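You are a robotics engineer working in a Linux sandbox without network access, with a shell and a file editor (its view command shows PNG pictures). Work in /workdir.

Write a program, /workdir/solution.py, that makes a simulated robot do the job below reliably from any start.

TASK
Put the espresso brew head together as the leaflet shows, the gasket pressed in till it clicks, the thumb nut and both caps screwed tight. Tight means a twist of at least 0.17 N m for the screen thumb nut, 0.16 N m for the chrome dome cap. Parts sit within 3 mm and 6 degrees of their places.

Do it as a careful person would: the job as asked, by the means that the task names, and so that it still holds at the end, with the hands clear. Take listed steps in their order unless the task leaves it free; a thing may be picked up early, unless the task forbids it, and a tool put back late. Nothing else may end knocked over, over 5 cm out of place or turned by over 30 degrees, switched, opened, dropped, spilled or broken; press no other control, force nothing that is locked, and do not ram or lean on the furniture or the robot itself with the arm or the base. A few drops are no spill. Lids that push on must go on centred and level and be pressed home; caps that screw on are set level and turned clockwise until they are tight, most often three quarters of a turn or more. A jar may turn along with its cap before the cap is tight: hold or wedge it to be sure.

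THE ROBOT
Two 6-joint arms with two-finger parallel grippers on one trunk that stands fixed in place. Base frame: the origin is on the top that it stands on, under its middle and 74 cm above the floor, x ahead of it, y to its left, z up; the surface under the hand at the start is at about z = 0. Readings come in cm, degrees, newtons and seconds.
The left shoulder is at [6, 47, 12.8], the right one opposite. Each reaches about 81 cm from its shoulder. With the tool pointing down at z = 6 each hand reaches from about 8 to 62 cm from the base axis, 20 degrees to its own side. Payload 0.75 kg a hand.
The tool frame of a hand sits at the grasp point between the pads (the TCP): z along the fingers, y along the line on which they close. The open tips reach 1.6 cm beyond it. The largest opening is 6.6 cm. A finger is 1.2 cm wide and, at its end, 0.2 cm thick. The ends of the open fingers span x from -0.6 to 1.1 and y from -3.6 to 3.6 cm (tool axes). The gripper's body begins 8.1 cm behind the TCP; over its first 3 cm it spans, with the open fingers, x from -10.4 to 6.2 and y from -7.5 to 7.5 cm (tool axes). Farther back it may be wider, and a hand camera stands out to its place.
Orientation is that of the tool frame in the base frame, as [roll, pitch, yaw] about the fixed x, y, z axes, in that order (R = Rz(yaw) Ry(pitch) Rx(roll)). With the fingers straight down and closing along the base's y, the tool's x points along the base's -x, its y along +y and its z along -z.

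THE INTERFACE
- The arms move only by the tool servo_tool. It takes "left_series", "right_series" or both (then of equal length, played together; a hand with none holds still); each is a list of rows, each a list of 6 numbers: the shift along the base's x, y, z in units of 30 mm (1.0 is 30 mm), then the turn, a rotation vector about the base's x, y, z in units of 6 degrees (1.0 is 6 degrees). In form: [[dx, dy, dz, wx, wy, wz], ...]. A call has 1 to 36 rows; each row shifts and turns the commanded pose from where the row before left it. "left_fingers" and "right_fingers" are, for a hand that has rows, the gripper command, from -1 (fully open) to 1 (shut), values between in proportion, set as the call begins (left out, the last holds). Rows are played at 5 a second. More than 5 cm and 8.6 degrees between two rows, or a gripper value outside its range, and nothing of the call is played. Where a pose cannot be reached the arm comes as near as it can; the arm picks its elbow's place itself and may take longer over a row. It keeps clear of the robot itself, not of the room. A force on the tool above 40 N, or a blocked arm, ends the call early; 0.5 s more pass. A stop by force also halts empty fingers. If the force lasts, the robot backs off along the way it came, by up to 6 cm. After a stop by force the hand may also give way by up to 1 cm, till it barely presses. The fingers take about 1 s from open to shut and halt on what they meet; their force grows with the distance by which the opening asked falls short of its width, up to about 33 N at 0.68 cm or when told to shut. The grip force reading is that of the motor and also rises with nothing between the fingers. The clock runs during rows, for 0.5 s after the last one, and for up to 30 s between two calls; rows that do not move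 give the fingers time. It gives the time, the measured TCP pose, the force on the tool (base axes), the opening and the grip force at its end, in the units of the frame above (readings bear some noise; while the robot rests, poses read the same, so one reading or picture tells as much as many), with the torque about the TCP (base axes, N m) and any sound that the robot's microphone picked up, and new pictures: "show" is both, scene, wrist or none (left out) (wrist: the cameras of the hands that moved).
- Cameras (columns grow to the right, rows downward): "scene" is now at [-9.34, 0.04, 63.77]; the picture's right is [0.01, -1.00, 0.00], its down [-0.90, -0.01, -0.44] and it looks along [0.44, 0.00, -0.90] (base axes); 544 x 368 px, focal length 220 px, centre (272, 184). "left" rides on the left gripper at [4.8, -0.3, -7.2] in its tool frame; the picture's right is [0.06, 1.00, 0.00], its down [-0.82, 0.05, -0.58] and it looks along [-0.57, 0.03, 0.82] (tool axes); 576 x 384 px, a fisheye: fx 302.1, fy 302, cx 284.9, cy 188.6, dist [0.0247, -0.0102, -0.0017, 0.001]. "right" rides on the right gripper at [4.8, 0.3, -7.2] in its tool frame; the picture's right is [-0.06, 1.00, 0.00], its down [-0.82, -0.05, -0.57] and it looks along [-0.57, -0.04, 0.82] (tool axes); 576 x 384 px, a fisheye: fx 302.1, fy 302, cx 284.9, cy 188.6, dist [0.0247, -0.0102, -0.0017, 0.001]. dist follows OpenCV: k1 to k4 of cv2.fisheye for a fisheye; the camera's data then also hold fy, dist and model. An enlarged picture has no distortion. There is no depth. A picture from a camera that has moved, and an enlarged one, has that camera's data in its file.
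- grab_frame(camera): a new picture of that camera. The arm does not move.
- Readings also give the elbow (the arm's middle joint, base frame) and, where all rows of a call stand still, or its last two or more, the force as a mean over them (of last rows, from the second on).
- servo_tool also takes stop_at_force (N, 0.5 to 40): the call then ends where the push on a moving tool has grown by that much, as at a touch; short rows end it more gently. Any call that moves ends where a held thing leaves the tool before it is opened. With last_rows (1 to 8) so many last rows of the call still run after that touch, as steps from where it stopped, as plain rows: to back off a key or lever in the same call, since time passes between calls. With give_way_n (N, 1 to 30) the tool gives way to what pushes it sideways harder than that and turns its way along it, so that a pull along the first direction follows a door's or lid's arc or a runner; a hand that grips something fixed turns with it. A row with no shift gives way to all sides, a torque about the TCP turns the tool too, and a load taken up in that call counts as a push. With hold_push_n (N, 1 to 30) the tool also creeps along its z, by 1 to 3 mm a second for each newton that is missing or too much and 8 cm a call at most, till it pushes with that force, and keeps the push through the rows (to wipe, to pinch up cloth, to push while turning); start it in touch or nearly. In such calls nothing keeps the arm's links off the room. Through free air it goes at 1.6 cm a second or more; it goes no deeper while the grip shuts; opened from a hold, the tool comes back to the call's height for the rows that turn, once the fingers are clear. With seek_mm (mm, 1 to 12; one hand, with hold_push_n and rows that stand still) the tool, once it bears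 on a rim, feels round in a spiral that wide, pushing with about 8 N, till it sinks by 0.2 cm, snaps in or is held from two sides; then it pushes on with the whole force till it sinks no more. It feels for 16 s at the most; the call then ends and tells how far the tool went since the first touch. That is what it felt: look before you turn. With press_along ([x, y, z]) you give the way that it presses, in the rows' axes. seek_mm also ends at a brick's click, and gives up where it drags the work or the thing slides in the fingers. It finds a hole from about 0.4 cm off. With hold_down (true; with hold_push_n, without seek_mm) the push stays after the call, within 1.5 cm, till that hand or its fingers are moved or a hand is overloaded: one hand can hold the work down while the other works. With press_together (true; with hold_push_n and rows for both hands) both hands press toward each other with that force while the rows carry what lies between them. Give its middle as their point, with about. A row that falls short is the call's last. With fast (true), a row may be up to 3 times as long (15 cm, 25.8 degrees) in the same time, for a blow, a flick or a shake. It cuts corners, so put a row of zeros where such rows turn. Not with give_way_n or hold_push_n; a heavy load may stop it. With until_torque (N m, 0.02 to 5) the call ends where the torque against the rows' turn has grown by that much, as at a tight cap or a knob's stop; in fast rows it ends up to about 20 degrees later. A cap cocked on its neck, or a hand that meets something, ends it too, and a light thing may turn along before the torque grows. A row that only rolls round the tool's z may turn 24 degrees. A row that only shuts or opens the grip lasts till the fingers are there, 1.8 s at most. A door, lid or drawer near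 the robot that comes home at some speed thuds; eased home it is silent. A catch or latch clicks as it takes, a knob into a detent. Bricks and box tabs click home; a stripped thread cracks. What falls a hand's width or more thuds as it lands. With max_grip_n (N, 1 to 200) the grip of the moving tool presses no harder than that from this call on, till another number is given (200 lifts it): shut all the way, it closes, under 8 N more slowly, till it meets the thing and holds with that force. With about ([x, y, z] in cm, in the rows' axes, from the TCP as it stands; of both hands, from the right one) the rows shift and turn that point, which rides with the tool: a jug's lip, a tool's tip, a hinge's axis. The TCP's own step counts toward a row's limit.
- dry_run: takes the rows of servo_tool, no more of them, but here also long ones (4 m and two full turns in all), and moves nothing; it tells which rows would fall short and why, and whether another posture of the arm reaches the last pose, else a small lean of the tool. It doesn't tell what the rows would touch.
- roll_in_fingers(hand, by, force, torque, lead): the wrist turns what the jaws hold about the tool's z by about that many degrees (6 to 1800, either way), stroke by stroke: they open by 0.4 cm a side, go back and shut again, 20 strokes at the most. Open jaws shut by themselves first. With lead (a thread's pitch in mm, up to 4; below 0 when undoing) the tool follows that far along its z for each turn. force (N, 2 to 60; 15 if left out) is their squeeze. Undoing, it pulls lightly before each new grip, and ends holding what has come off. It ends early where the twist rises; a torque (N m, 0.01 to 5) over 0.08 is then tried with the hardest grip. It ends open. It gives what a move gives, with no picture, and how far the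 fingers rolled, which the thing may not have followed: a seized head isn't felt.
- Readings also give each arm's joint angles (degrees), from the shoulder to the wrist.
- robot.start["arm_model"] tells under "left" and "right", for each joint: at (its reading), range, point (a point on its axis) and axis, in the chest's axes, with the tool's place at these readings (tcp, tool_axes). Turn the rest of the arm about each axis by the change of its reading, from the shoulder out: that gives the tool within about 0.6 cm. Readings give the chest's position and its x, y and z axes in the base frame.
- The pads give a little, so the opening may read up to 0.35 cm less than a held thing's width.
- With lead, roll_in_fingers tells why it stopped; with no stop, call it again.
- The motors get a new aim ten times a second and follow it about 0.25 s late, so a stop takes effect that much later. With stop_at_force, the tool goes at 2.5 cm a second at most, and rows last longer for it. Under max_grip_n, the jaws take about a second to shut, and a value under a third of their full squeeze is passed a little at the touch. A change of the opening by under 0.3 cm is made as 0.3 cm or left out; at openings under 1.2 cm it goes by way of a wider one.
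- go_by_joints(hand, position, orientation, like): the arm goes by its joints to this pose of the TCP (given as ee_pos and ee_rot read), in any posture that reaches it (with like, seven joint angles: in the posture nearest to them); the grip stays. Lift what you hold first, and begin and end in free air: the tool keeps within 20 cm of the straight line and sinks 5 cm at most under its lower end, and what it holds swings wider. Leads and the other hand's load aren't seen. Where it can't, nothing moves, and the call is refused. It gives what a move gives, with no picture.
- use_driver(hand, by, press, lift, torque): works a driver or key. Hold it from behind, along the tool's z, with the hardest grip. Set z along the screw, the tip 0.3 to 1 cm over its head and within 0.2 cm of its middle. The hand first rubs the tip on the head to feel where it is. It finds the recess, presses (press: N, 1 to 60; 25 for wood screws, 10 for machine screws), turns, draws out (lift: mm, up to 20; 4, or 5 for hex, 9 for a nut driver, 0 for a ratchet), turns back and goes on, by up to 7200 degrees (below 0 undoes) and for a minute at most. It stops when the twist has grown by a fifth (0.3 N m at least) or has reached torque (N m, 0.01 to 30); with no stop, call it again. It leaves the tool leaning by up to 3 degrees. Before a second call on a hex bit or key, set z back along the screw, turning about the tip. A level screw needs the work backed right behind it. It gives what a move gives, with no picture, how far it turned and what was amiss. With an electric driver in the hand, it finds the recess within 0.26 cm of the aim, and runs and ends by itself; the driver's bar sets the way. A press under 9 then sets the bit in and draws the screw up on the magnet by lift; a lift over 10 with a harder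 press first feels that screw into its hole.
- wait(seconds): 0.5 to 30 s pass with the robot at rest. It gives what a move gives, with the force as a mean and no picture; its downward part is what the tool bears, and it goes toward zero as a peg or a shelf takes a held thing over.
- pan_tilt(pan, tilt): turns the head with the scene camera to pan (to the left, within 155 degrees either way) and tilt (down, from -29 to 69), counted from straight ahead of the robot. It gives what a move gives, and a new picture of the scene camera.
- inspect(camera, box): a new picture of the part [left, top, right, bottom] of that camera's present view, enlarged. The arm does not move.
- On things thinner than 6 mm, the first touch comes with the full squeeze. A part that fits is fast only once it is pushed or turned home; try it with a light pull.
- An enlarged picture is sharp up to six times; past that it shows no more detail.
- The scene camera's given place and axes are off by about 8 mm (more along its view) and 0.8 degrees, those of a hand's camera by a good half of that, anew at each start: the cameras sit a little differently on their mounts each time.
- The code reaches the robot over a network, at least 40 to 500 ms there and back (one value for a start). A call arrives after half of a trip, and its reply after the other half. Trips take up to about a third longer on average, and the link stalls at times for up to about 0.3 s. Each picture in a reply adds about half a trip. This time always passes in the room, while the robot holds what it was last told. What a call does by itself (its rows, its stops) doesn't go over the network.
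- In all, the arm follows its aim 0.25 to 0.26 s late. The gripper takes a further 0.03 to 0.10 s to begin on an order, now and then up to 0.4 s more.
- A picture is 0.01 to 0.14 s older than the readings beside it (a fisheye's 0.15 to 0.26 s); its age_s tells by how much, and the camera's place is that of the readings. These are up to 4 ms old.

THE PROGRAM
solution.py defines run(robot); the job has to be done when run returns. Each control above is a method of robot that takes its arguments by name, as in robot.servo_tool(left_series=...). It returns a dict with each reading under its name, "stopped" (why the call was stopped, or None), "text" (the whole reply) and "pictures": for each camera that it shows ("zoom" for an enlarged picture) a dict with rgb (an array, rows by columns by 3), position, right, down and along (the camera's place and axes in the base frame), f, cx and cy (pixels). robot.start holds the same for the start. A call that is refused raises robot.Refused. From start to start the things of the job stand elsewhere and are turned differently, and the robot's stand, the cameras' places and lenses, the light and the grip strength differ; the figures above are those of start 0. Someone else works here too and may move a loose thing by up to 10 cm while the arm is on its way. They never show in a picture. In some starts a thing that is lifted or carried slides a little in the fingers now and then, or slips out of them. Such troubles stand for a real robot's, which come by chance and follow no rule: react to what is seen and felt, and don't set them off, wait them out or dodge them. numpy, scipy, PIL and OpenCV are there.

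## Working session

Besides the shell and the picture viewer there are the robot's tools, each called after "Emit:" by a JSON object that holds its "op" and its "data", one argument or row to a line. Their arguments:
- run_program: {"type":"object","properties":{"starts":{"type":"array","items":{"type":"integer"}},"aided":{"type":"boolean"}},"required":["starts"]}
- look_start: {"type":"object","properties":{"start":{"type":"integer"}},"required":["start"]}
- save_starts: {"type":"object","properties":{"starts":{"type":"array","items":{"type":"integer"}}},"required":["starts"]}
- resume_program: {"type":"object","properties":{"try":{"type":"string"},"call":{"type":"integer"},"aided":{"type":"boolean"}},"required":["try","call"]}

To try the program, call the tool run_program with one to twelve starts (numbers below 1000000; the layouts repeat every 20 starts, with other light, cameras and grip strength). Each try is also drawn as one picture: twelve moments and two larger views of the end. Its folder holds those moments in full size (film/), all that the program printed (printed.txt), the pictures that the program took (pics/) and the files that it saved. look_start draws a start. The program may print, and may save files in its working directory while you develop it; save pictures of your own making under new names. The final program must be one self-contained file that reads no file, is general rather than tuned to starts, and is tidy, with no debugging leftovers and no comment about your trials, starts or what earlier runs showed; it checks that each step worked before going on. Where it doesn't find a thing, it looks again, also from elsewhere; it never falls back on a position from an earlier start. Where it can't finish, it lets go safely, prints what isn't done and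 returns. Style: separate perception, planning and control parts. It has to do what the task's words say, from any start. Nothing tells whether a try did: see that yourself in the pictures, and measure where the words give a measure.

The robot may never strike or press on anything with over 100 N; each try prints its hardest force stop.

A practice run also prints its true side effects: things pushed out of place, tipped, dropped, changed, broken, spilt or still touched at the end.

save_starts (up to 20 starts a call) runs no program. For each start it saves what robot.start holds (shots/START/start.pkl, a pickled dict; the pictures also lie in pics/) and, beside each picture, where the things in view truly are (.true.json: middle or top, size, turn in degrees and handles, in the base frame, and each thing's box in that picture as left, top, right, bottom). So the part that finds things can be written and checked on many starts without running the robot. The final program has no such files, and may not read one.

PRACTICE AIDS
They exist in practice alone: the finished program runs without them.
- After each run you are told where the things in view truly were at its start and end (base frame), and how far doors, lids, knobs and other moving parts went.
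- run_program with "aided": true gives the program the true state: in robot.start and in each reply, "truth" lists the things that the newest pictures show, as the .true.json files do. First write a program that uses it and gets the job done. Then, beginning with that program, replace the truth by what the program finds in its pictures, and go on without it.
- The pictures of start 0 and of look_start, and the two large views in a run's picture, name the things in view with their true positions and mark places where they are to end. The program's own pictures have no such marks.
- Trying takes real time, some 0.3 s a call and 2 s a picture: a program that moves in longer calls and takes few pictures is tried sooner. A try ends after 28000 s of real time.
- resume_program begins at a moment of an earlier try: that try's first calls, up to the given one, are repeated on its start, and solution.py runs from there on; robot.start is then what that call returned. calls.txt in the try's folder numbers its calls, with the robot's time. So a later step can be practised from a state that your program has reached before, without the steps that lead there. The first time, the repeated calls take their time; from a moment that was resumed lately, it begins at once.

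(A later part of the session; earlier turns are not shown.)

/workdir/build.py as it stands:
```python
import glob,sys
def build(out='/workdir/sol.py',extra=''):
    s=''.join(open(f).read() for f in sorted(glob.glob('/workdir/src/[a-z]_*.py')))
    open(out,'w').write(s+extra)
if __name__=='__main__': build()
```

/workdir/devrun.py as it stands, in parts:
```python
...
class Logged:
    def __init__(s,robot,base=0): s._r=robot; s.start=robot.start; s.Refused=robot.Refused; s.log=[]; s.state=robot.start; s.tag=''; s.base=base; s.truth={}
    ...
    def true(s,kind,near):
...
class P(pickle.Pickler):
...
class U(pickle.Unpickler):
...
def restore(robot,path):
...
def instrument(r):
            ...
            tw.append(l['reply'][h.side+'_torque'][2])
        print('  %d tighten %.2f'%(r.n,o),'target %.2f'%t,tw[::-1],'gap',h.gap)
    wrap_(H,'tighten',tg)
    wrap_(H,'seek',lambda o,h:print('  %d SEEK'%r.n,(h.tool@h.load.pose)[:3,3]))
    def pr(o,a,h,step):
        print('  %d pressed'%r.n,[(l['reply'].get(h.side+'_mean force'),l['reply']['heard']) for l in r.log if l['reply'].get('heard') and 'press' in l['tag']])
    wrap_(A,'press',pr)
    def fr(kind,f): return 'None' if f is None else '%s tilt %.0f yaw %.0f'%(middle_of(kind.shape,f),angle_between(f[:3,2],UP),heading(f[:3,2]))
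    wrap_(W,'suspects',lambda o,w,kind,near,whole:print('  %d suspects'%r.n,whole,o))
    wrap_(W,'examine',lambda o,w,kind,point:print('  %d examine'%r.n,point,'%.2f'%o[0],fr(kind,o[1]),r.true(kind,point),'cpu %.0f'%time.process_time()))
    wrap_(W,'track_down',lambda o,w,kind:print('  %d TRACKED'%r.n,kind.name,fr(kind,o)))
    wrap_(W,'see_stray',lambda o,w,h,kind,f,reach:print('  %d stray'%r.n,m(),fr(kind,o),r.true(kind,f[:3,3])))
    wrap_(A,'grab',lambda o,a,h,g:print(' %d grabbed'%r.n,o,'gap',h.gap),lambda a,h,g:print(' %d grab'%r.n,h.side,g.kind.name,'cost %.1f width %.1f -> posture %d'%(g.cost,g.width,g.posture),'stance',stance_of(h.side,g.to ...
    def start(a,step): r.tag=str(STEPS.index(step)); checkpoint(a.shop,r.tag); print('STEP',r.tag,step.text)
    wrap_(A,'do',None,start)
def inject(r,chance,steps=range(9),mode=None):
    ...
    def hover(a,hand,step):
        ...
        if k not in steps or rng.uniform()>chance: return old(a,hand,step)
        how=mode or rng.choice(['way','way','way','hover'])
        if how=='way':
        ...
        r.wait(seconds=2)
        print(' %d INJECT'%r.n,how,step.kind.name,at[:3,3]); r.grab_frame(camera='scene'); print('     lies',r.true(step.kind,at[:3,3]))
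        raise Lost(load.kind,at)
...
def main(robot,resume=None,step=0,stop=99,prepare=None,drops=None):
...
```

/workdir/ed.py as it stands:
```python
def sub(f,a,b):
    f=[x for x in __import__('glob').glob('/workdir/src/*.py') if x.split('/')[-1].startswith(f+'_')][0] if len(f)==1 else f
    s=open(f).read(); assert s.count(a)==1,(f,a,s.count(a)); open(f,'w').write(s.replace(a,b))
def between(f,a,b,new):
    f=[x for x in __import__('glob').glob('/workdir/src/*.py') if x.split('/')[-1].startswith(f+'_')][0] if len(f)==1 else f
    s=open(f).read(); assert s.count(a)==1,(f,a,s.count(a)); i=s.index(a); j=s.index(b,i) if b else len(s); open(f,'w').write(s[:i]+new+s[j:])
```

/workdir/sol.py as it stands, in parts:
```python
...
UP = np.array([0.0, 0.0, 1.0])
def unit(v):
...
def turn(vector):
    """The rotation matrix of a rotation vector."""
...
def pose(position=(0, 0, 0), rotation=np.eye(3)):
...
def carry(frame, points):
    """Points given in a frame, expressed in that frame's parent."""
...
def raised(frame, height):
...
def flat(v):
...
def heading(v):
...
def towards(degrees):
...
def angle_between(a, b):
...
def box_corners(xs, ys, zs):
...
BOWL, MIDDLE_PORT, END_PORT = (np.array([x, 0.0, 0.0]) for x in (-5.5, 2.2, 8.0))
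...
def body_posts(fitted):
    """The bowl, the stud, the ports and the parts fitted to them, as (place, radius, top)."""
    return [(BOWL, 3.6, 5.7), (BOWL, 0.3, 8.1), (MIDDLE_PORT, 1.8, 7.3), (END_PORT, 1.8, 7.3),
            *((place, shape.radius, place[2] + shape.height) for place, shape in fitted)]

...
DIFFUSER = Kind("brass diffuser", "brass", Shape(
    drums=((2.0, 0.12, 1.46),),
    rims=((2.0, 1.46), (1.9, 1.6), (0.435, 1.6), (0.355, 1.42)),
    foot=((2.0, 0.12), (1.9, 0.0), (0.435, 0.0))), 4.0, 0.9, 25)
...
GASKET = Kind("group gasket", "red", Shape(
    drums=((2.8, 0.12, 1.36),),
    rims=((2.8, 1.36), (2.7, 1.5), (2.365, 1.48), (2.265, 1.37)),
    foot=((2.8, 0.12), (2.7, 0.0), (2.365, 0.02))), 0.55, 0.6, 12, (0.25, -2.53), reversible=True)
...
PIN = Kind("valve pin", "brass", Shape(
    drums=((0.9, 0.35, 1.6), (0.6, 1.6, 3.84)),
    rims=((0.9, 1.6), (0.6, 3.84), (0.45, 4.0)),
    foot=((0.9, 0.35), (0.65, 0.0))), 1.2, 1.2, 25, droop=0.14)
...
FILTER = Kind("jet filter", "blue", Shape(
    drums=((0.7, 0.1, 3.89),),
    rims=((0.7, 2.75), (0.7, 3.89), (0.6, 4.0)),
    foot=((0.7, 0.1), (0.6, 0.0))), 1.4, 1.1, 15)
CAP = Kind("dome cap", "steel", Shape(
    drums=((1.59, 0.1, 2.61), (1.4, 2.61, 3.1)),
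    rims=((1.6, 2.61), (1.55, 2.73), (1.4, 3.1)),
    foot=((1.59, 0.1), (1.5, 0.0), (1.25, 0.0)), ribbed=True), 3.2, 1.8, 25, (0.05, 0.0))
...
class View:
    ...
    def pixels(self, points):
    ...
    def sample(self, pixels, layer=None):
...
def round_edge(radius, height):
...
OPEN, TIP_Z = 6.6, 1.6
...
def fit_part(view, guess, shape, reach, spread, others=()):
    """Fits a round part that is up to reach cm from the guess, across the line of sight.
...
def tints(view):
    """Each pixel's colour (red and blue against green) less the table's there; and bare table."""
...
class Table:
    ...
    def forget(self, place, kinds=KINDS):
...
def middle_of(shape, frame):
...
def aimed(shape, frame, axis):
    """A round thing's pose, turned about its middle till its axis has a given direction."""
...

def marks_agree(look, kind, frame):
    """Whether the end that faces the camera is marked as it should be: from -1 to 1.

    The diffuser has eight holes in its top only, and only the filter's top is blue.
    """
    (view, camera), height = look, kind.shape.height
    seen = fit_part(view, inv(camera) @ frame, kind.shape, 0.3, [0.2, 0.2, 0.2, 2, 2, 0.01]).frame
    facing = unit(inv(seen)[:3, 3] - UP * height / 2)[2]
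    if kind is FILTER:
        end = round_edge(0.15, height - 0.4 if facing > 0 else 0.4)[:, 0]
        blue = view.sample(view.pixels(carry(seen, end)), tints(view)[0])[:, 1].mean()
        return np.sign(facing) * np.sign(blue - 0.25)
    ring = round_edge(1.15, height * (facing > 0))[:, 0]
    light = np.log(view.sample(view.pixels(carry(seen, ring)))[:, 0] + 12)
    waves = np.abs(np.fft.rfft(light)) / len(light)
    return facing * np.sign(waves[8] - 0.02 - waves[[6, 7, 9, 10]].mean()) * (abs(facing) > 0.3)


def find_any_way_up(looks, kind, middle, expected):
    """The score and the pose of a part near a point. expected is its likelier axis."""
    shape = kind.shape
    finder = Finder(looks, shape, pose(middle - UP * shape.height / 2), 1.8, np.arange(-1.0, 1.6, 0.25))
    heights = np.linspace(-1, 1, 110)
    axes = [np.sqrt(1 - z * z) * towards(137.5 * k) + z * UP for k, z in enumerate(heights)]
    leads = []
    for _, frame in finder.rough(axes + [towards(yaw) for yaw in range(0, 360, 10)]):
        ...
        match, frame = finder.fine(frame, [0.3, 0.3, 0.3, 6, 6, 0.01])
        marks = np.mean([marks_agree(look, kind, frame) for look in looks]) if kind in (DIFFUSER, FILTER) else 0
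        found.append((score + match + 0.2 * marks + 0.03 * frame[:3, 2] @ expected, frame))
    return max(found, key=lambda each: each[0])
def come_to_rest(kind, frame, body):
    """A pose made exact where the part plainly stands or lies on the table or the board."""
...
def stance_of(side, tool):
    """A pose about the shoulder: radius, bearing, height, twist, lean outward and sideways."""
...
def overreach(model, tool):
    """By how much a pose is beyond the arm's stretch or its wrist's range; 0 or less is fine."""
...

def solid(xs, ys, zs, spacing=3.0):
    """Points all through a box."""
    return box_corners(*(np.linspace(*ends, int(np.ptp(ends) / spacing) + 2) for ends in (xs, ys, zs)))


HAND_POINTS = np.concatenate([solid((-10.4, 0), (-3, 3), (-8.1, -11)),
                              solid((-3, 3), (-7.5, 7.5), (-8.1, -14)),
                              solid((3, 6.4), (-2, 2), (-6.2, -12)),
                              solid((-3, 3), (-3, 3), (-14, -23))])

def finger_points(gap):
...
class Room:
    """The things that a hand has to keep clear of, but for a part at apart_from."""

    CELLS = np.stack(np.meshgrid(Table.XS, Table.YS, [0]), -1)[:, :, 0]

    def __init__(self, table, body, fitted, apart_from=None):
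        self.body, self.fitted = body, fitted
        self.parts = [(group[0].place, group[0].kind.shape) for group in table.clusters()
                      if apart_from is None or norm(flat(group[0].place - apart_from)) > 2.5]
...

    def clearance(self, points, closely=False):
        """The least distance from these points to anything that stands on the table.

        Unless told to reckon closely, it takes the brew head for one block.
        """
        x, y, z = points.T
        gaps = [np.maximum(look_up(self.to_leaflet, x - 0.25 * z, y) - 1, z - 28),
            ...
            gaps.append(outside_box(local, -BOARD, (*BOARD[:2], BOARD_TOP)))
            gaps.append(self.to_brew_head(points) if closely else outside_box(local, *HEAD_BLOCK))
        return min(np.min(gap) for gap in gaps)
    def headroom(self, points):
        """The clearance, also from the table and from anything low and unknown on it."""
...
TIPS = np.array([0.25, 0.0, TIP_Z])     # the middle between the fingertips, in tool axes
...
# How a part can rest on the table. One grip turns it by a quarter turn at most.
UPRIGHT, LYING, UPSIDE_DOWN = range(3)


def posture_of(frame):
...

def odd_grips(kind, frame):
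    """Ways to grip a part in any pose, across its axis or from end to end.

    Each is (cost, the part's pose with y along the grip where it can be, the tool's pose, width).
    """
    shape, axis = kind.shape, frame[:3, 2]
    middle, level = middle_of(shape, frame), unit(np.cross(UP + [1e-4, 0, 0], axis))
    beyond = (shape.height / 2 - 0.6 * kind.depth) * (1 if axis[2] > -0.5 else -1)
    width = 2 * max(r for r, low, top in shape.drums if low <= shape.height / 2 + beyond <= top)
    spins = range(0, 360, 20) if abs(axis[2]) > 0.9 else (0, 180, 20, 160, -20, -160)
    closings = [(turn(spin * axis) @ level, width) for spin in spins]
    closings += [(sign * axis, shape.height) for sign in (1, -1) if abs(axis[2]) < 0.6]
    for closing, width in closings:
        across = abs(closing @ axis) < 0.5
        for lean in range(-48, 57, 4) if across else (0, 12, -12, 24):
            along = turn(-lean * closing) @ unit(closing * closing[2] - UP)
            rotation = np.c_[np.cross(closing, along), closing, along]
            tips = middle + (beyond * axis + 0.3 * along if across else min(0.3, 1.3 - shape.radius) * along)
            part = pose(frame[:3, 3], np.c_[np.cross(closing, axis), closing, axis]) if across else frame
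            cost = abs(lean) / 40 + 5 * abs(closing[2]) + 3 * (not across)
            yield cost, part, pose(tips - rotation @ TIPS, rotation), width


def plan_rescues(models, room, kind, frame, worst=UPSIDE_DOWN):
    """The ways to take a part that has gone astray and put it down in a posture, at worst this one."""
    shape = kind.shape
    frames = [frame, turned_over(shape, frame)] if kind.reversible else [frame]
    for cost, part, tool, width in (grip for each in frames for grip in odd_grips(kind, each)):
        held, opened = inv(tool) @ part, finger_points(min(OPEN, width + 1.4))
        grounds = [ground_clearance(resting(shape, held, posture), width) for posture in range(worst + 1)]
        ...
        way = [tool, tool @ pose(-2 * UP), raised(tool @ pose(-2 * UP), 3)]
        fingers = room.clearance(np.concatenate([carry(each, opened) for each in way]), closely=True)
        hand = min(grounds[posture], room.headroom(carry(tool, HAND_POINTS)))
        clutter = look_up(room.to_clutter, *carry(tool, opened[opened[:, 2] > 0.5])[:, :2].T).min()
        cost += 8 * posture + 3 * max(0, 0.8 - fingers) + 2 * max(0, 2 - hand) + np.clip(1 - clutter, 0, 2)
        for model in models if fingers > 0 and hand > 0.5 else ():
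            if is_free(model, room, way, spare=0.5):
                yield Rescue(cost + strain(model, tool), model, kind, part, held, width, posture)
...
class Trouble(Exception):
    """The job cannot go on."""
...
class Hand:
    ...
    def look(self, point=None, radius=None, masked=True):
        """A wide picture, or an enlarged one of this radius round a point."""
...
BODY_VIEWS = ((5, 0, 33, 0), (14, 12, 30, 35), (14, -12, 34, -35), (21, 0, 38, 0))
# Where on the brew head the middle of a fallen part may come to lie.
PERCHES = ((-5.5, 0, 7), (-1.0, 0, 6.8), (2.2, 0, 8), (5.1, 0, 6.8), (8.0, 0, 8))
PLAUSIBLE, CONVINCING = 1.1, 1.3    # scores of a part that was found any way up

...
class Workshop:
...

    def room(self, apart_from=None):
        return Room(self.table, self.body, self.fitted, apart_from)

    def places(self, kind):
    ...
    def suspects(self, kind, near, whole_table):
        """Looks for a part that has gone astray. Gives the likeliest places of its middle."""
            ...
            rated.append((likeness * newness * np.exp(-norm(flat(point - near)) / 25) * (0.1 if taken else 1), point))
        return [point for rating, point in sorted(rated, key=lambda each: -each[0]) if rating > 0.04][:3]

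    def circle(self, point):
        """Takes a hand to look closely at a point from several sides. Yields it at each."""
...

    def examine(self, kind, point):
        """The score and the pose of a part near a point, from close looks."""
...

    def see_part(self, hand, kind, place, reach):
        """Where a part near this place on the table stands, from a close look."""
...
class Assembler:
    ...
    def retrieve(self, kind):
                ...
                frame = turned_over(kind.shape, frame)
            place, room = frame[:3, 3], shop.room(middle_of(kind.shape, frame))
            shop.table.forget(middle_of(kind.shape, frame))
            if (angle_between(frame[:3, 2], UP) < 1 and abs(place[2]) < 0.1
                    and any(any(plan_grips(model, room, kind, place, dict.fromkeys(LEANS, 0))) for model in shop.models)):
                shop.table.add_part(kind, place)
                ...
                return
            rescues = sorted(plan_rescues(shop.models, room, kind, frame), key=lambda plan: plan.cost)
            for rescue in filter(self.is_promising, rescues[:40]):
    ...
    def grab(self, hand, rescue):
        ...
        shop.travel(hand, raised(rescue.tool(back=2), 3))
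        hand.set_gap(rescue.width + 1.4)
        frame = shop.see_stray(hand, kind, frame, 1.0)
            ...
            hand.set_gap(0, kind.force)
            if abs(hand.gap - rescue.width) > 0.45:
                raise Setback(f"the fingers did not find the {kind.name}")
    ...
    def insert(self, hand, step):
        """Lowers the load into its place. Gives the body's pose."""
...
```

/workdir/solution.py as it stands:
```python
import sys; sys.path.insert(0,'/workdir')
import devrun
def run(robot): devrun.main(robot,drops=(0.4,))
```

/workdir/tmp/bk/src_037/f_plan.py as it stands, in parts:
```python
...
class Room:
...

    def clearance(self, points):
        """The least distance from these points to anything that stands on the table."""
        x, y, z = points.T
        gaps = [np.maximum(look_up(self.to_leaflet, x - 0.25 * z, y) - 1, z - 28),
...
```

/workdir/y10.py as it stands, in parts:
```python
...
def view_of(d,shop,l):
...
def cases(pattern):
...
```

```bash
cd /workdir; cat > y12.py <<'EOF'
from lab import *
import devrun
shop=devrun.restore(None,'runs/039_start65/ck_4.pkl')
kind=PIN; mid=np.array([50.23,-4.68,0.66]); ax=unit(towards(-77)-0.13*UP)
f=come_to_rest(kind,aimed(kind.shape,pose(mid-UP*2),ax),shop.body); room=shop.room(mid)
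print('local',carry(inv(shop.body),mid))
for cost,part,tool,width in odd_grips(kind,f):
    opened=finger_points(width+1.4); way=[tool,tool@pose(-2*UP),raised(tool@pose(-2*UP),3)]
    o=[max(overreach(m,t) for t in way) for m in shop.models]
    if min(o)<0.5:
        print('%.1f'%cost,width,stance_of('right',tool)[3:].round(0),np.round(o,1),'tips z %.2f'%carry(tool,opened)[:,2].min(),'fing %.1f'%room.clearance(np.concatenate([carry(e,opened) for e in way]),True),'hand %.1f %.1f'%(room.headroom(carry(tool,HAND_POINTS)),room.clearance(carry(tool,HAND_POINTS),True)))
EOF
python3 y12.py
```

```text
local [6.1  7.98 0.66]
1.2 1.2 [-119.   23.   42.] [26.  -4.8] tips z 0.13 fing -0.3 hand -3.8 -3.8
1.1 1.2 [-119.   21.   39.] [25.1 -4.4] tips z 0.14 fing -0.2 hand -3.8 -3.8
1.0 1.2 [-119.   19.   35.] [24.1 -4. ] tips z 0.15 fing -0.1 hand -3.0 -3.0
0.9 1.2 [-119.   17.   32.] [23.  -3.4] tips z 0.16 fing -0.1 hand -3.0 -3.0
0.8 1.2 [-119.   15.   28.] [21.9 -2.9] tips z 0.17 fing -0.1 hand -3.0 -3.0
0.7 1.2 [-119.   14.   24.] [20.8 -2.3] tips z 0.19 fing -0.1 hand -3.0 -3.0
0.6 1.2 [-119.   12.   21.] [19.5 -1.6] tips z 0.21 fing -0.2 hand -3.0 -3.0
0.5 1.2 [-119.   10.   17.] [18.3 -1. ] tips z 0.23 fing -0.2 hand -3.0 -3.0
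0.4 1.2 [-119.    8.   14.] [17.  -0.2] tips z 0.26 fing -0.2 hand -2.4 -2.4
0.3 1.2 [-119.    6.   10.] [15.7  0.5] tips z 0.28 fing -0.2 hand -3.0 -3.0
0.9 1.2 [-120.  -18.  -31.] [-0.5  9.7] tips z 0.12 fing -0.3 hand -3.0 -3.0
1.0 1.2 [-120.  -20.  -35.] [-1.5 10.4] tips z 0.10 fing -0.4 hand -3.0 -3.0
1.1 1.2 [-120.  -22.  -38.] [-2.5 11. ] tips z 0.09 fing -0.6 hand -3.0 -3.0
1.2 1.2 [-120.  -24.  -41.] [-3.4 11.7] tips z 0.08 fing -0.7 hand -3.0 -3.0
1.3 1.2 [-120.  -26.  -45.] [-4.2 12.3] tips z 0.07 fing -0.8 hand -3.0 -3.0
1.4 1.2 [-120.  -28.  -48.] [-4.2 12.8] tips z 0.06 fing -0.9 hand -3.0 -3.0
1.2 1.2 [ 59. -24. -41.] [-3.7 11.9] tips z 0.13 fing -0.8 hand -3.0 -3.0
1.1 1.2 [ 59. -22. -38.] [-2.8 11.2] tips z 0.14 fing -0.7 hand -3.0 -3.0
1.0 1.2 [ 59. -20. -34.] [-1.9 10.6] tips z 0.15 fing -0.6 hand -3.0 -3.0
0.9 1.2 [ 60. -18. -31.] [-0.9  9.9] tips z 0.16 fing -0.4 hand -3.0 -3.0
0.8 1.2 [ 60. -16. -28.] [0.2 9.2] tips z 0.17 fing -0.3 hand -3.0 -3.0
0.4 1.2 [60.  8. 14.] [16.6 -0. ] tips z 0.24 fing -0.2 hand -3.0 -3.0
0.5 1.2 [60. 10. 17.] [17.9 -0.7] tips z 0.21 fing -0.2 hand -2.4 -2.4
0.6 1.2 [61. 12. 21.] [19.2 -1.4] tips z 0.18 fing -0.2 hand -3.0 -3.0
0.7 1.2 [61. 14. 24.] [20.4 -2.1] tips z 0.16 fing -0.1 hand -3.0 -3.0
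0.8 1.2 [61. 16. 28.] [21.6 -2.7] tips z 0.14 fing -0.1 hand -3.0 -3.0
0.9 1.2 [61. 18. 31.] [22.7 -3.3] tips z 0.12 fing -0.1 hand -3.0 -3.0
1.0 1.2 [61. 19. 35.] [23.8 -3.8] tips z 0.10 fing -0.1 hand -3.0 -3.0
1.1 1.2 [61. 21. 38.] [24.8 -4.3] tips z 0.09 fing -0.1 hand -3.0 -3.0
1.2 1.2 [61. 23. 42.] [25.7 -4.7] tips z 0.08 fing -0.2 hand -3.8 -3.8
1.3 1.2 [61. 25. 45.] [26.6 -5. ] tips z 0.07 fing -0.3 hand -3.8 -3.8
1.4 1.2 [61. 27. 49.] [27.5 -5.2] tips z 0.06 fing -0.3 hand -3.8 -3.8
2.9 1.2 [-113.   38.   34.] [23.6 -8.2] tips z -0.35 fing -0.5 hand -1.9 -0.8
2.8 1.2 [-114.   37.   30.] [22.5 -7.3] tips z -0.34 fing -0.6 hand -0.9 -0.4
2.7 1.2 [-115.   35.   26.] [21.4 -6.6] tips z -0.33 fing -0.7 hand -0.0 -0.0
2.6 1.2 [-115.   34.   22.] [20.2 -6.1] tips z -0.32 fing -0.7 hand -0.0 0.5
2.5 1.2 [-116.   32.   18.] [18.9 -5.9] tips z -0.30 fing -0.6 hand -0.3 0.7
2.4 1.2 [-117.   31.   15.] [17.6 -6. ] tips z -0.29 fing -0.5 hand -0.9 0.9
2.3 1.2 [-118.   29.   11.] [16.3 -6.4] tips z -0.27 fing -0.4 hand -1.2 0.6
2.2 1.2 [-119.   27.    7.] [14.9 -7. ] tips z -0.25 fing -0.5 hand -1.7 0.4
2.1 1.2 [-120.   25.    3.] [13.5 -7.3] tips z -0.23 fing -0.6 hand -1.6 0.4
2.0 1.2 [-120.   23.   -0.] [12.1 -6.5] tips z -0.20 fing -0.6 hand -1.5 0.3
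1.9 1.2 [-121.   21.   -4.] [10.6 -5.7] tips z -0.18 fing -0.5 hand -1.8 0.4
1.8 1.2 [-122.   19.   -7.] [ 9.2 -4.8] tips z -0.15 fing -0.4 hand -1.7 0.3
1.7 1.2 [-123.   17.  -11.] [ 7.7 -3.9] tips z -0.12 fing -0.3 hand -1.6 0.2
1.8 1.2 [-123.   14.  -14.] [ 6.3 -2.9] tips z -0.15 fing -0.4 hand -1.8 0.3
1.9 1.2 [-124.   12.  -18.] [ 4.8 -1.9] tips z -0.18 fing -0.5 hand -1.7 0.3
2.0 1.2 [-125.   10.  -21.] [ 3.4 -0.9] tips z -0.22 fing -0.5 hand -1.9 -0.0
2.1 1.2 [-126.    7.  -24.] [2.  0.2] tips z -0.24 fing -0.6 hand -2.2 -0.5
2.3 1.2 [-127.    2.  -31.] [-0.3  2.3] tips z -0.30 fing -0.8 hand -3.0 -1.3
2.4 1.2 [-128.   -0.  -34.] [-1.4  3.3] tips z -0.32 fing -0.9 hand -3.4 -1.3
2.5 1.2 [-129.   -3.  -37.] [-2.4  4.4] tips z -0.34 fing -1.0 hand -3.3 -1.0
2.6 1.2 [-130.   -6.  -40.] [-3.4  5.5] tips z -0.36 fing -0.9 hand -3.3 -1.5
2.7 1.2 [-131.   -9.  -43.] [-1.9  6.5] tips z -0.37 fing -0.9 hand -3.3 -1.4
2.8 1.2 [-131.  -11.  -46.] [-0.5  7.5] tips z -0.39 fing -1.0 hand -3.2 -1.2
2.9 1.2 [-132.  -14.  -49.] [0.3 8.5] tips z -0.40 fing -1.2 hand -3.4 -1.5
3.0 1.2 [-133.  -17.  -52.] [0.3 9.5] tips z -0.40 fing -1.4 hand -3.6 -1.4
3.1 1.2 [-134.  -21.  -55.] [-0.2 10.4] tips z -0.41 fing -1.4 hand -3.4 -1.8
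2.9 1.2 [ 71. -36. -36.] [-1.6 15.2] tips z -0.35 fing -2.0 hand -5.0 -5.0
2.8 1.2 [ 70. -35. -32.] [-0.6 14.9] tips z -0.34 fing -2.0 hand -5.0 -5.0
3.1 1.2 [54. 13. 57.] [29.3 -0.1] tips z -0.41 fing -2.0 hand -6.4 -6.4
2.8 1.2 [-109.  -34.  -33.] [-0.2 14.9] tips z -0.39 fing -2.0 hand -5.0 -5.0
2.9 1.2 [-108.  -36.  -36.] [-1.3 15.1] tips z -0.40 fing -2.0 hand -5.0 -5.0
3.0 1.2 [-108.  -37.  -40.] [-2.3 15.4] tips z -0.40 fing -2.0 hand -5.0 -5.0
3.1 1.2 [-107.  -38.  -44.] [-3.2 15.5] tips z -0.41 fing -2.0 hand -5.0 -5.0
2.9 1.2 [ 48. -15. -49.] [0.4 8.8] tips z -0.35 fing -1.4 hand -3.9 -1.5
2.8 1.2 [ 48. -12. -46.] [-0.3  7.8] tips z -0.34 fing -1.2 hand -3.2 -1.4
2.7 1.2 [ 49.  -9. -43.] [-1.6  6.8] tips z -0.33 fing -1.0 hand -3.3 -1.8
2.6 1.2 [ 50.  -6. -40.] [-3.4  5.8] tips z -0.32 fing -0.9 hand -3.3 -1.5
2.5 1.2 [ 51.  -3. -37.] [-2.8  4.7] tips z -0.30 fing -0.9 hand -3.3 -1.4
2.4 1.2 [ 52.  -1. -34.] [-1.8  3.7] tips z -0.29 fing -1.0 hand -3.4 -1.5
2.3 1.2 [ 52.   2. -31.] [-0.7  2.6] tips z -0.27 fing -0.9 hand -3.2 -1.7
2.2 1.2 [ 53.   5. -27.] [0.4 1.6] tips z -0.25 fing -0.8 hand -2.8 -1.2
2.1 1.2 [ 54.   7. -24.] [1.6 0.5] tips z -0.23 fing -0.7 hand -2.4 -1.1
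2.0 1.2 [ 55.  10. -21.] [ 3.  -0.6] tips z -0.20 fing -0.6 hand -2.5 -0.5
1.9 1.2 [ 55.  12. -18.] [ 4.4 -1.6] tips z -0.18 fing -0.5 hand -2.0 0.0
1.8 1.2 [ 56.  14. -14.] [ 5.8 -2.6] tips z -0.15 fing -0.4 hand -1.7 0.3
1.7 1.2 [ 57.  17. -11.] [ 7.3 -3.6] tips z -0.12 fing -0.3 hand -1.8 0.3
1.8 1.2 [58. 19. -7.] [ 8.7 -4.5] tips z -0.15 fing -0.4 hand -1.6 0.2
1.9 1.2 [59. 21. -4.] [10.2 -5.4] tips z -0.18 fing -0.5 hand -1.7 0.4
2.0 1.2 [59. 23. -0.] [11.6 -6.3] tips z -0.22 fing -0.5 hand -1.8 0.4
2.1 1.2 [60. 25.  3.] [13.1 -7.1] tips z -0.24 fing -0.6 hand -1.5 0.4
2.2 1.2 [61. 27.  7.] [14.5 -7.2] tips z -0.27 fing -0.6 hand -1.5 0.5
2.3 1.2 [62. 29. 11.] [15.9 -6.5] tips z -0.30 fing -0.5 hand -1.5 0.4
2.4 1.2 [62. 31. 14.] [17.2 -6. ] tips z -0.32 fing -0.5 hand -1.0 0.7
2.5 1.2 [63. 32. 18.] [18.5 -5.9] tips z -0.34 fing -0.5 hand -0.7 1.0
2.6 1.2 [64. 34. 22.] [19.8 -6.1] tips z -0.36 fing -0.6 hand -0.2 0.9
2.7 1.2 [65. 36. 26.] [21.  -6.5] tips z -0.37 fing -0.8 hand 0.2 0.4
2.8 1.2 [66. 37. 29.] [22.2 -7.2] tips z -0.39 fing -0.7 hand -0.1 -0.1
2.9 1.2 [67. 39. 33.] [23.3 -8.1] tips z -0.40 fing -0.6 hand -0.4 -0.4
3.0 1.2 [68. 40. 37.] [24.4 -9. ] tips z -0.40 fing -0.5 hand -0.7 -0.7
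3.1 1.2 [69. 41. 41.] [25.4 -7.5] tips z -0.41 fing -0.5 hand -2.0 -2.0
4.0 4.0 [148.  14.   1.] [10.8 -2.4] tips z 0.06 fing 0.0 hand -0.8 1.1
4.0 4.0 [-31.  14.   1.] [11. -2.] tips z 0.05 fing 0.0 hand -3.0 -3.0
4.3 4.0 [-32.  25.  -6.] [ 8.9 -6.1] tips z -0.04 fing -0.1 hand -3.0 -1.2
```

```bash
cd /workdir; grep -A6 "348 grab" runs/039_start63/printed.txt | cut -c1-150; python3 tr.py 039_63 357 362 | cut -c1-170; cat > /tmp/e.py <<'EOF'
from ed import *
between('e','def marks_agree(look, kind, frame):','def find_any_way_up','''def marks_agree(look, kind, frame):
    """Whether the end that faces the camera is marked as it should be: from -1 to 1.

    Only its top shows the diffuser's eight holes, the filter's blue and the cap's smooth dome.
    """
    (view, camera), height = look, kind.shape.height
    seen = fit_part(view, inv(camera) @ frame, kind.shape, 0.3, [0.2, 0.2, 0.2, 2, 2, 0.01]).frame
    facing = unit(inv(seen)[:3, 3] - UP * height / 2)[2]

    def on_end(radii, layer, inset=0.0):
        rings = round_edge(1.15, 0)[:, None, 0] / 1.15 * np.reshape(radii, (-1, 1))
        return view.sample(view.pixels(carry(seen, rings + UP * abs(height * (facing > 0) - inset))), layer)

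    light = np.log(view.image + 12)
    if kind is FILTER:
        return np.sign(facing) * np.sign(on_end(0.15, tints(view)[0][..., 1], 0.4).mean() - 0.25)
    if kind is CAP:
        roughness = np.abs(np.diff(on_end(np.linspace(0.8, 1.27, 20), light.mean(-1)), 2)).max(1)
        return facing * np.sign(0.1 - np.median(roughness)) * (abs(facing) > 0.6)
    ring = on_end(1.15, light[..., 0])[:, 0]
    waves = np.abs(np.fft.rfft(ring)) / len(ring)
    return facing * np.sign(waves[8] - 0.02 - waves[[6, 7, 9, 10]].mean()) * (abs(facing) > 0.3)


''')
sub('e','''        marks = np.mean([marks_agree(look, kind, frame) for look in looks]) if kind in (DIFFUSER, FILTER) else 0
''','''        marked = kind in (DIFFUSER, FILTER, CAP)
        marks = np.mean([marks_agree(look, kind, frame) for look in looks]) if marked else 0
''')
sub('i','''# Where on the brew head the middle of a fallen part may come to lie.
PERCHES = ((-5.5, 0, 7), (-1.0, 0, 6.8), (2.2, 0, 8), (5.1, 0, 6.8), (8.0, 0, 8))
''','''# Where on the brew head the middle of a fallen part may come to lie, in patches for one look each.
PERCHES = (box_corners((-7.2, -3.8), (-1.7, 1.7), (6.8,)),
           np.array([(-0.6, 0, 6.8), (2.2, 0, 8.0)]), np.array([(5.1, 0, 7.0), (8.0, 0, 8.0), (10.5, 0, 7.0)]))
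''')
between('i','    def examine(self, kind, point):','    def see_part(','''    def examine(self, kind, points):
        """The score and the pose of a part near one of these neighbouring points, from close looks."""
        middle = points.mean(0)
        radius = 4.8 + norm(points - middle, axis=1).max()
        looks = [(hand.look(middle, radius), hand.camera) for hand in self.circle(middle)]
        found = [find_any_way_up(looks, kind, point, self.astray[kind][:3, 2]) for point in points if looks]
        return max(found, key=lambda each: each[0], default=(0.0, None))

    def hiding_places(self, kind):
        """Where a part that has gone astray may be: near by, on the brew head or anywhere else."""
        near = middle_of(kind.shape, self.astray[kind])
        yield from self.suspects(kind, near, whole_table=False)[:, None]
        perches = sorted((carry(self.body, patch) for patch in PERCHES), key=lambda patch: norm(patch.mean(0) - near))
        yield from (patch for patch in perches if norm(flat(patch.mean(0) - near)) < 15)
        yield from self.suspects(kind, near, whole_table=True)[:, None]

    def track_down(self, kind):
        """The pose of a part that has gone astray."""
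        examined, best = [], (PLAUSIBLE, None)
        for points in self.hiding_places(kind):
            middle = points.mean(0)
            failures = sum(norm(flat(middle - place)) < 2.0 for place in self.missed)
            if failures < 4 and all(norm(middle - other) > 1.5 for other in examined):
                examined.append(middle)
                best = max(best, self.examine(kind, points), key=lambda found: found[0])
                if best[0] > CONVINCING:
                    break
        if best[1] is None:
            raise Trouble(f"the {kind.name} could not be found")
        return come_to_rest(kind, best[1], self.body)

''')
sub('i','''        return [point for rating, point in sorted(rated, key=lambda each: -each[0]) if rating > 0.04][:3]
''','''        rated.sort(key=lambda each: -each[0])
        return np.reshape([point for rating, point in rated[:3] if rating > 0.04], (-1, 3))
''')
sub('i','''    def room(self, apart_from=None):
        return Room(self.table, self.body, self.fitted, apart_from)
''','''    def room(self, apart_from=None, closely=False):
        return Room(self.table, self.body, self.fitted, apart_from, closely)
''')
sub('g','''    """The things that a hand has to keep clear of, but for a part at apart_from."""
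''','''    """The things that a hand has to keep clear of, but for a part at apart_from.

    Unless told to reckon closely, it takes the brew head for one block.
    """
''')
sub('g','''    def __init__(self, table, body, fitted, apart_from=None):
        self.body, self.fitted = body, fitted
''','''    def __init__(self, table, body, fitted, apart_from, closely):
        self.body, self.fitted, self.closely = body, fitted, closely
''')
sub('g','''    def clearance(self, points, closely=False):
        """The least distance from these points to anything that stands on the table.

        Unless told to reckon closely, it takes the brew head for one block.
        """
''','''    def clearance(self, points):
        """The least distance from these points to anything that stands on the table."""
''')
sub('g','if closely else outside_box','if self.closely else outside_box')
sub('g','''HAND_POINTS = np.concatenate([solid((-10.4, 0), (-3, 3), (-8.1, -11)),
                              solid((-3, 3), (-7.5, 7.5), (-8.1, -14)),
                              solid((3, 6.4), (-2, 2), (-6.2, -12)),
''','''HAND_POINTS = np.concatenate([solid((-10.4, 0), (-3, 3), (-8.1, -11)),
                              solid((-3, 3), (-7.5, 7.5), (-8.1, -14)),
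                              solid((3, 6.4), (-2, 2), (-6.2, -12)),
''')
sub('g','''def solid(xs, ys, zs, spacing=3.0):
    """Points all through a box."""
    return box_corners(*(np.linspace(*ends, int(np.ptp(ends) / spacing) + 2) for ends in (xs, ys, zs)))
''','''def solid(*ranges):
    """Points all through a box, closer together across the tool than along it."""
    return box_corners(*(np.linspace(*ends, int(np.ptp(ends) / spacing) + 2)
                         for ends, spacing in zip(ranges, (1.8, 1.8, 4))))
''')
sub('b','(BOWL, 0.3, 8.1), (MIDDLE','(BOWL, 0.6, 8.1), (MIDDLE')
sub('g','finger_points(min(OPEN, width + 1.4))','finger_points(min(OPEN, width + RESCUE_PLAY))')
sub('g','for each in way]), closely=True)','for each in way]))')
sub('g','''        cost += 8 * posture + 3 * max(0, 0.8 - fingers) + 2 * max(0, 2 - hand) + np.clip(1 - clutter, 0, 2)
        for model in models if fingers > 0 and hand > 0.5 else ():
''','''        cost += (8 * posture + 3 * max(0, 0.8 - fingers) + 20 * (fingers < 0) + 2 * max(0, 2 - hand)
                 + np.clip(1 - clutter, 0, 2))
        for model in models if fingers > -0.35 and hand > 0.5 else ():
''')
sub('g','UPRIGHT, LYING, UPSIDE_DOWN = range(3)\n','UPRIGHT, LYING, UPSIDE_DOWN = range(3)\nRESCUE_PLAY = 1.2       # by how much the fingers open beyond the width of a fallen part\n')
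sub('j','rescue.width + 1.4','rescue.width + RESCUE_PLAY')
sub('j','if abs(hand.gap - rescue.width) > 0.45:','if not 0.7 * rescue.width - 0.1 < hand.gap < rescue.width + 0.45:')
sub('j','''            place, room = frame[:3, 3], shop.room(middle_of(kind.shape, frame))
            shop.table.forget(middle_of(kind.shape, frame))
''','''            shop.table.forget(middle_of(kind.shape, frame))
            place, room = frame[:3, 3], shop.room()
''')
sub('j','plan_rescues(shop.models, room, kind, frame), key','plan_rescues(shop.models, shop.room(closely=True), kind, frame), key')
sub('devrun.py',"lambda o,w,kind,point:print('  %d examine'%r.n,point,'%.2f'%o[0],fr(kind,o[1]),r.true(kind,point)","lambda o,w,kind,point:print('  %d examine'%r.n,point.mean(0),'%.2f'%o[0],fr(kind,o[1]),r.true(kind,point.mean(0))")
sub('devrun.py',"%r.n,whole,o))","%r.n,whole_table,o[:,:2].round(0).tolist()))")
sub('devrun.py',"lambda o,w,kind,near,whole:","lambda o,w,kind,near,whole_table:")
sub('devrun.py',"r.grab_frame(camera='scene'); print('     lies',r.true(step.kind,at[:3,3]))","r._r.grab_frame; ")
sub('devrun.py',"; r._r.grab_frame; ","")
EOF
PYTHONPATH=. python3 /tmp/e.py && python3 build.py && cat > y12.py <<'EOF'
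from y10 import *
shop=devrun.restore(None,'runs/039_start65/ck_4.pkl')
kind=PIN; mid=np.array([50.23,-4.68,0.66]); ax=unit(towards(-77)-0.13*UP)
f=come_to_rest(kind,aimed(kind.shape,pose(mid-UP*2),ax),shop.body); room=shop.room(mid,True)
print(len(HAND_POINTS))
for p in sorted(plan_rescues(shop.models,room,kind,f),key=lambda p:p.cost)[:5]: print('%.1f'%p.cost,p.model.side,p.width,p.posture,stance_of(p.model.side,p.tool()).round(0))
for c in cases('039*'):
    if c['kind'] is CAP and c['n'] in(1326,563,1077,506,1488) or c['kind'] is FILTER and c['score']>1.2:
        looks=[view_of(c['d'],c['shop'],l) for l in c['group']]
        s,f=find_any_way_up(looks,c['kind'],c['point'],UP); print(c['n'],c['truth'] and c['truth']['tilt'],'%.2f %.2f'%(c['score'],s),'%.0f'%angle_between(f[:3,2],UP))
    if c['n']==157 and '61' in c['d']:
        looks=[view_of(c['d'],c['shop'],l) for l in c['group']]
        for p in carry(c['shop'].body,PERCHES[0]):
            s,f=find_any_way_up(looks,c['kind'],p,UP); print(p,'%.2f'%s,middle_of(c['kind'].shape,f),'%.0f'%angle_between(f[:3,2],UP))
EOF
python3 y12.py
```

```text
 348 grab left group gasket cost 0.0 width 5.6 -> posture 0 stance [ 44.73 -52.91   3.12 -56.64  -0.    -0.  ] cpu 93
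  352 stray 0.88 [33.04 11.37  1.45] tilt 22 yaw 72 T[32.3, 11.2] z[0.0, 3.4] tilt21 yaw-110.0
  355 stray 0.81 [33.01 11.38  1.45] tilt 22 yaw 72 T[32.3, 11.2] z[0.0, 3.4] tilt21 yaw-110.0
   setback in grab : the fingers did not find the group gasket
Setback: the fingers did not find the group gasket.
   !! call 366 play<set_gap<tour<suspects ['heard: thud']
  377 suspects False [array([31.42, 14.1 ,  1.1 ]), array([23.13, -6.52,  2.9 ]), array([30.09, -3.07,  2.9 ])]
357 nudge<settle<grab< l [ 0.1  0.1 -0.2 -0.1 -0.   0.2] [32.02, 11.58, 3.65] [-177    3   72] F [-0.4 -0.8  0.7] T -0.03 g 6.6 0.1  
358 nudge<settle<grab< l [ 0.1  0.1  0.  -0.  -0.   0.2] [32.15, 11.71, 3.61] [-177    3   73] F [ 0.2 -1.3  0.8] T -0.01 g 6.6 0.1  
359 set_gap<grab<retri l [0. 0. 0. 0. 0. 0.] [32.12, 11.8, 3.48] [-177    3   73] F [ 0.6 -0.7  1.7] T -0.04 g 3.13 9.2  
360 set_gap<let_go<gra l [0. 0. 0. 0. 0. 0.] [32.12, 11.81, 3.47] [-177    3   73] F [ 0.4 -0.5  1.8] T -0.01 g 5.03 0.4  
361 follow<rise<let_go l [-0.1 -0.   4.1 -0.1  0.2 -0.4] [31.8, 12.15, 6.27] [-176    2   72] F [ 0.2 -0.6 -2.4] T 0.01 g 5.03 0.3  
362 follow<rise<let_go l [-0.  -0.   1.3 -0.   0.  -0.1] [31.87, 12.07, 7.59] [-176    2   72] F [ 0.  -0.6 -2.5] T -0.01 g 5.03 0.9  
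356
18.8 right 4.0 1 [ 61.  44.   2. 148.  14.   1.]
506 90 1.40 1.41 89
563 0 1.55 1.74 1
[21.99 -7.96  6.8 ] 2.09 [21.79 -7.46  6.43] 180
[23.39 -4.86  6.8 ] 0.82 [21.94 -6.85  6.02] 140
[25.09 -9.36  6.8 ] 0.73 [23.47 -9.32  6.59] 110
[26.49 -6.26  6.8 ] 0.72 [25.27 -6.05  6.44] 126
874 90 1.64 1.64 88
930 90 1.63 1.61 89
987 0 2.07 2.09 1
1077 None 1.37 1.56 180
1326 180 1.48 1.64 180
1488 None 1.53 1.67 180
```

```bash
cd /workdir; grep -n "RESCUE_PLAY" src/*.py | cut -c1-120; cat > /tmp/e.py <<'EOF'
from ed import *
between('g','def odd_grips(kind, frame):','def plan_rescues(','''def odd_grips(kind, frame):
    """Ways to grip a part in any pose: across its axis, a ring by its wall, or from end to end.

    Each is (cost, the part's pose with y along the grip where it can be, the tool's pose, width).
    """
    shape, axis, wall = kind.shape, frame[:3, 2], -kind.axis[1]
    middle, level = middle_of(shape, frame), unit(np.cross(UP + [1e-4, 0, 0], axis))
    beyond = (shape.height / 2 - 0.6 * kind.depth) * (1 if axis[2] > -0.5 else -1)
    width = 2 * max(r for r, low, top in shape.drums if low <= shape.height / 2 + beyond <= top)
    spins = range(0, 360, 20) if abs(axis[2]) > 0.9 else (0, 180, 20, 160, -20, -160)
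    closings = [(turn(spin * axis) @ level, kind.width if wall else width) for spin in spins]
    closings += [(sign * axis, shape.height) for sign in (1, -1) if abs(axis[2]) < 0.6]
    for closing, width in closings:
        across = abs(closing @ axis) < 0.5
        for lean in range(-48, 57, 4) if across else (0, 12, -12, 24):
            along = turn(-lean * closing) @ unit(closing * closing[2] - UP)
            if across:
                tips = middle + beyond * axis + wall * closing + 0.3 * along
                part = pose(frame[:3, 3], np.c_[np.cross(closing, axis), closing, axis])
            else:
                tips, part = middle + min(0.3, 1.3 - shape.radius) * along, frame
            if not (wall and across and along @ axis * np.sign(beyond) > -0.55):
                rotation = np.c_[np.cross(closing, along), closing, along]
                cost = abs(lean) / 40 + 5 * abs(closing[2]) + 3 * (not across)
                yield cost, part, pose(tips - rotation @ TIPS, rotation), width


''')
sub('j','if not 0.7 * rescue.width - 0.1 < hand.gap < rescue.width + 0.45:','if not max(0.2, rescue.width - 0.6) < hand.gap < rescue.width + 0.45:')
EOF
PYTHONPATH=. python3 /tmp/e.py && python3 build.py && cat > y9.py <<'EOF'
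from lab import *
import devrun
shop=devrun.restore(None,'runs/037_start56/ck_0.pkl')
def show(kind,frame):
    t=time.time(); P=sorted(plan_rescues(shop.models,shop.room(middle_of(kind.shape,frame),True),kind,frame),key=lambda p:p.cost); t=time.time()-t
    p=P[0] if P else None
    print(kind.name[-6:],'t%.0f d%.0f'%(angle_between(frame[:3,2],UP),heading(frame[:3,2])),'%.1fs'%t,[sum(x.posture==k for x in P) for k in range(3)],*(('cost %.1f'%p.cost,p.width,p.model.side,stance_of(p.model.side,p.tool()).round(0)) if p else ()))
kind=GASKET
for axis in(-UP,towards(0),towards(90),unit(UP+0.4*towards(70))):
    f=aimed(kind.shape,pose((35,20,0)),axis); f=come_to_rest(kind,raised(f,(kind.shape.radius-kind.shape.height/2) if abs(axis[2])<.5 else 0.9*(abs(axis[2])<.99)),shop.body); show(kind,f)
EOF
python3 y9.py; cat > solution.py <<'EOF'
import sys; sys.path.insert(0,'/workdir')
import devrun
def run(robot): devrun.main(robot,drops=(0.7,))
EOF
sed -i "s/rng.choice(\['way','way','way','hover'\])/rng.choice(['way']*6+['hover'])/" devrun.py; grep -n "INJECT" devrun.py
```

```text
src/g_plan.py:354:RESCUE_PLAY = 1.2       # by how much the fingers open beyond the width of a fallen part
src/g_plan.py:418:        held, opened = inv(tool) @ part, finger_points(min(OPEN, width + RESCUE_PLAY))
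src/j_job.py:178:        hand.set_gap(rescue.width + RESCUE_PLAY)
gasket t180 d45 13.3s [307, 82, 237] cost 0.0 0.55 left [ 42. -43.   2. -91.   0.  -0.]
gasket t90 d0 1.0s [17, 28, 0] cost 1.2 0.55 left [ 39. -39.   4.  39. -34. -28.]
gasket t90 d90 1.1s [14, 37, 0] cost 1.3 0.55 left [ 41. -39.   4. -51.  33. -40.]
gasket t22 d70 12.0s [294, 80, 240] cost 0.0 0.55 left [ 37. -44.   3. 114.  -0.  -0.]
136:        print(' %d INJECT'%r.n,how,step.kind.name,at[:3,3])
```

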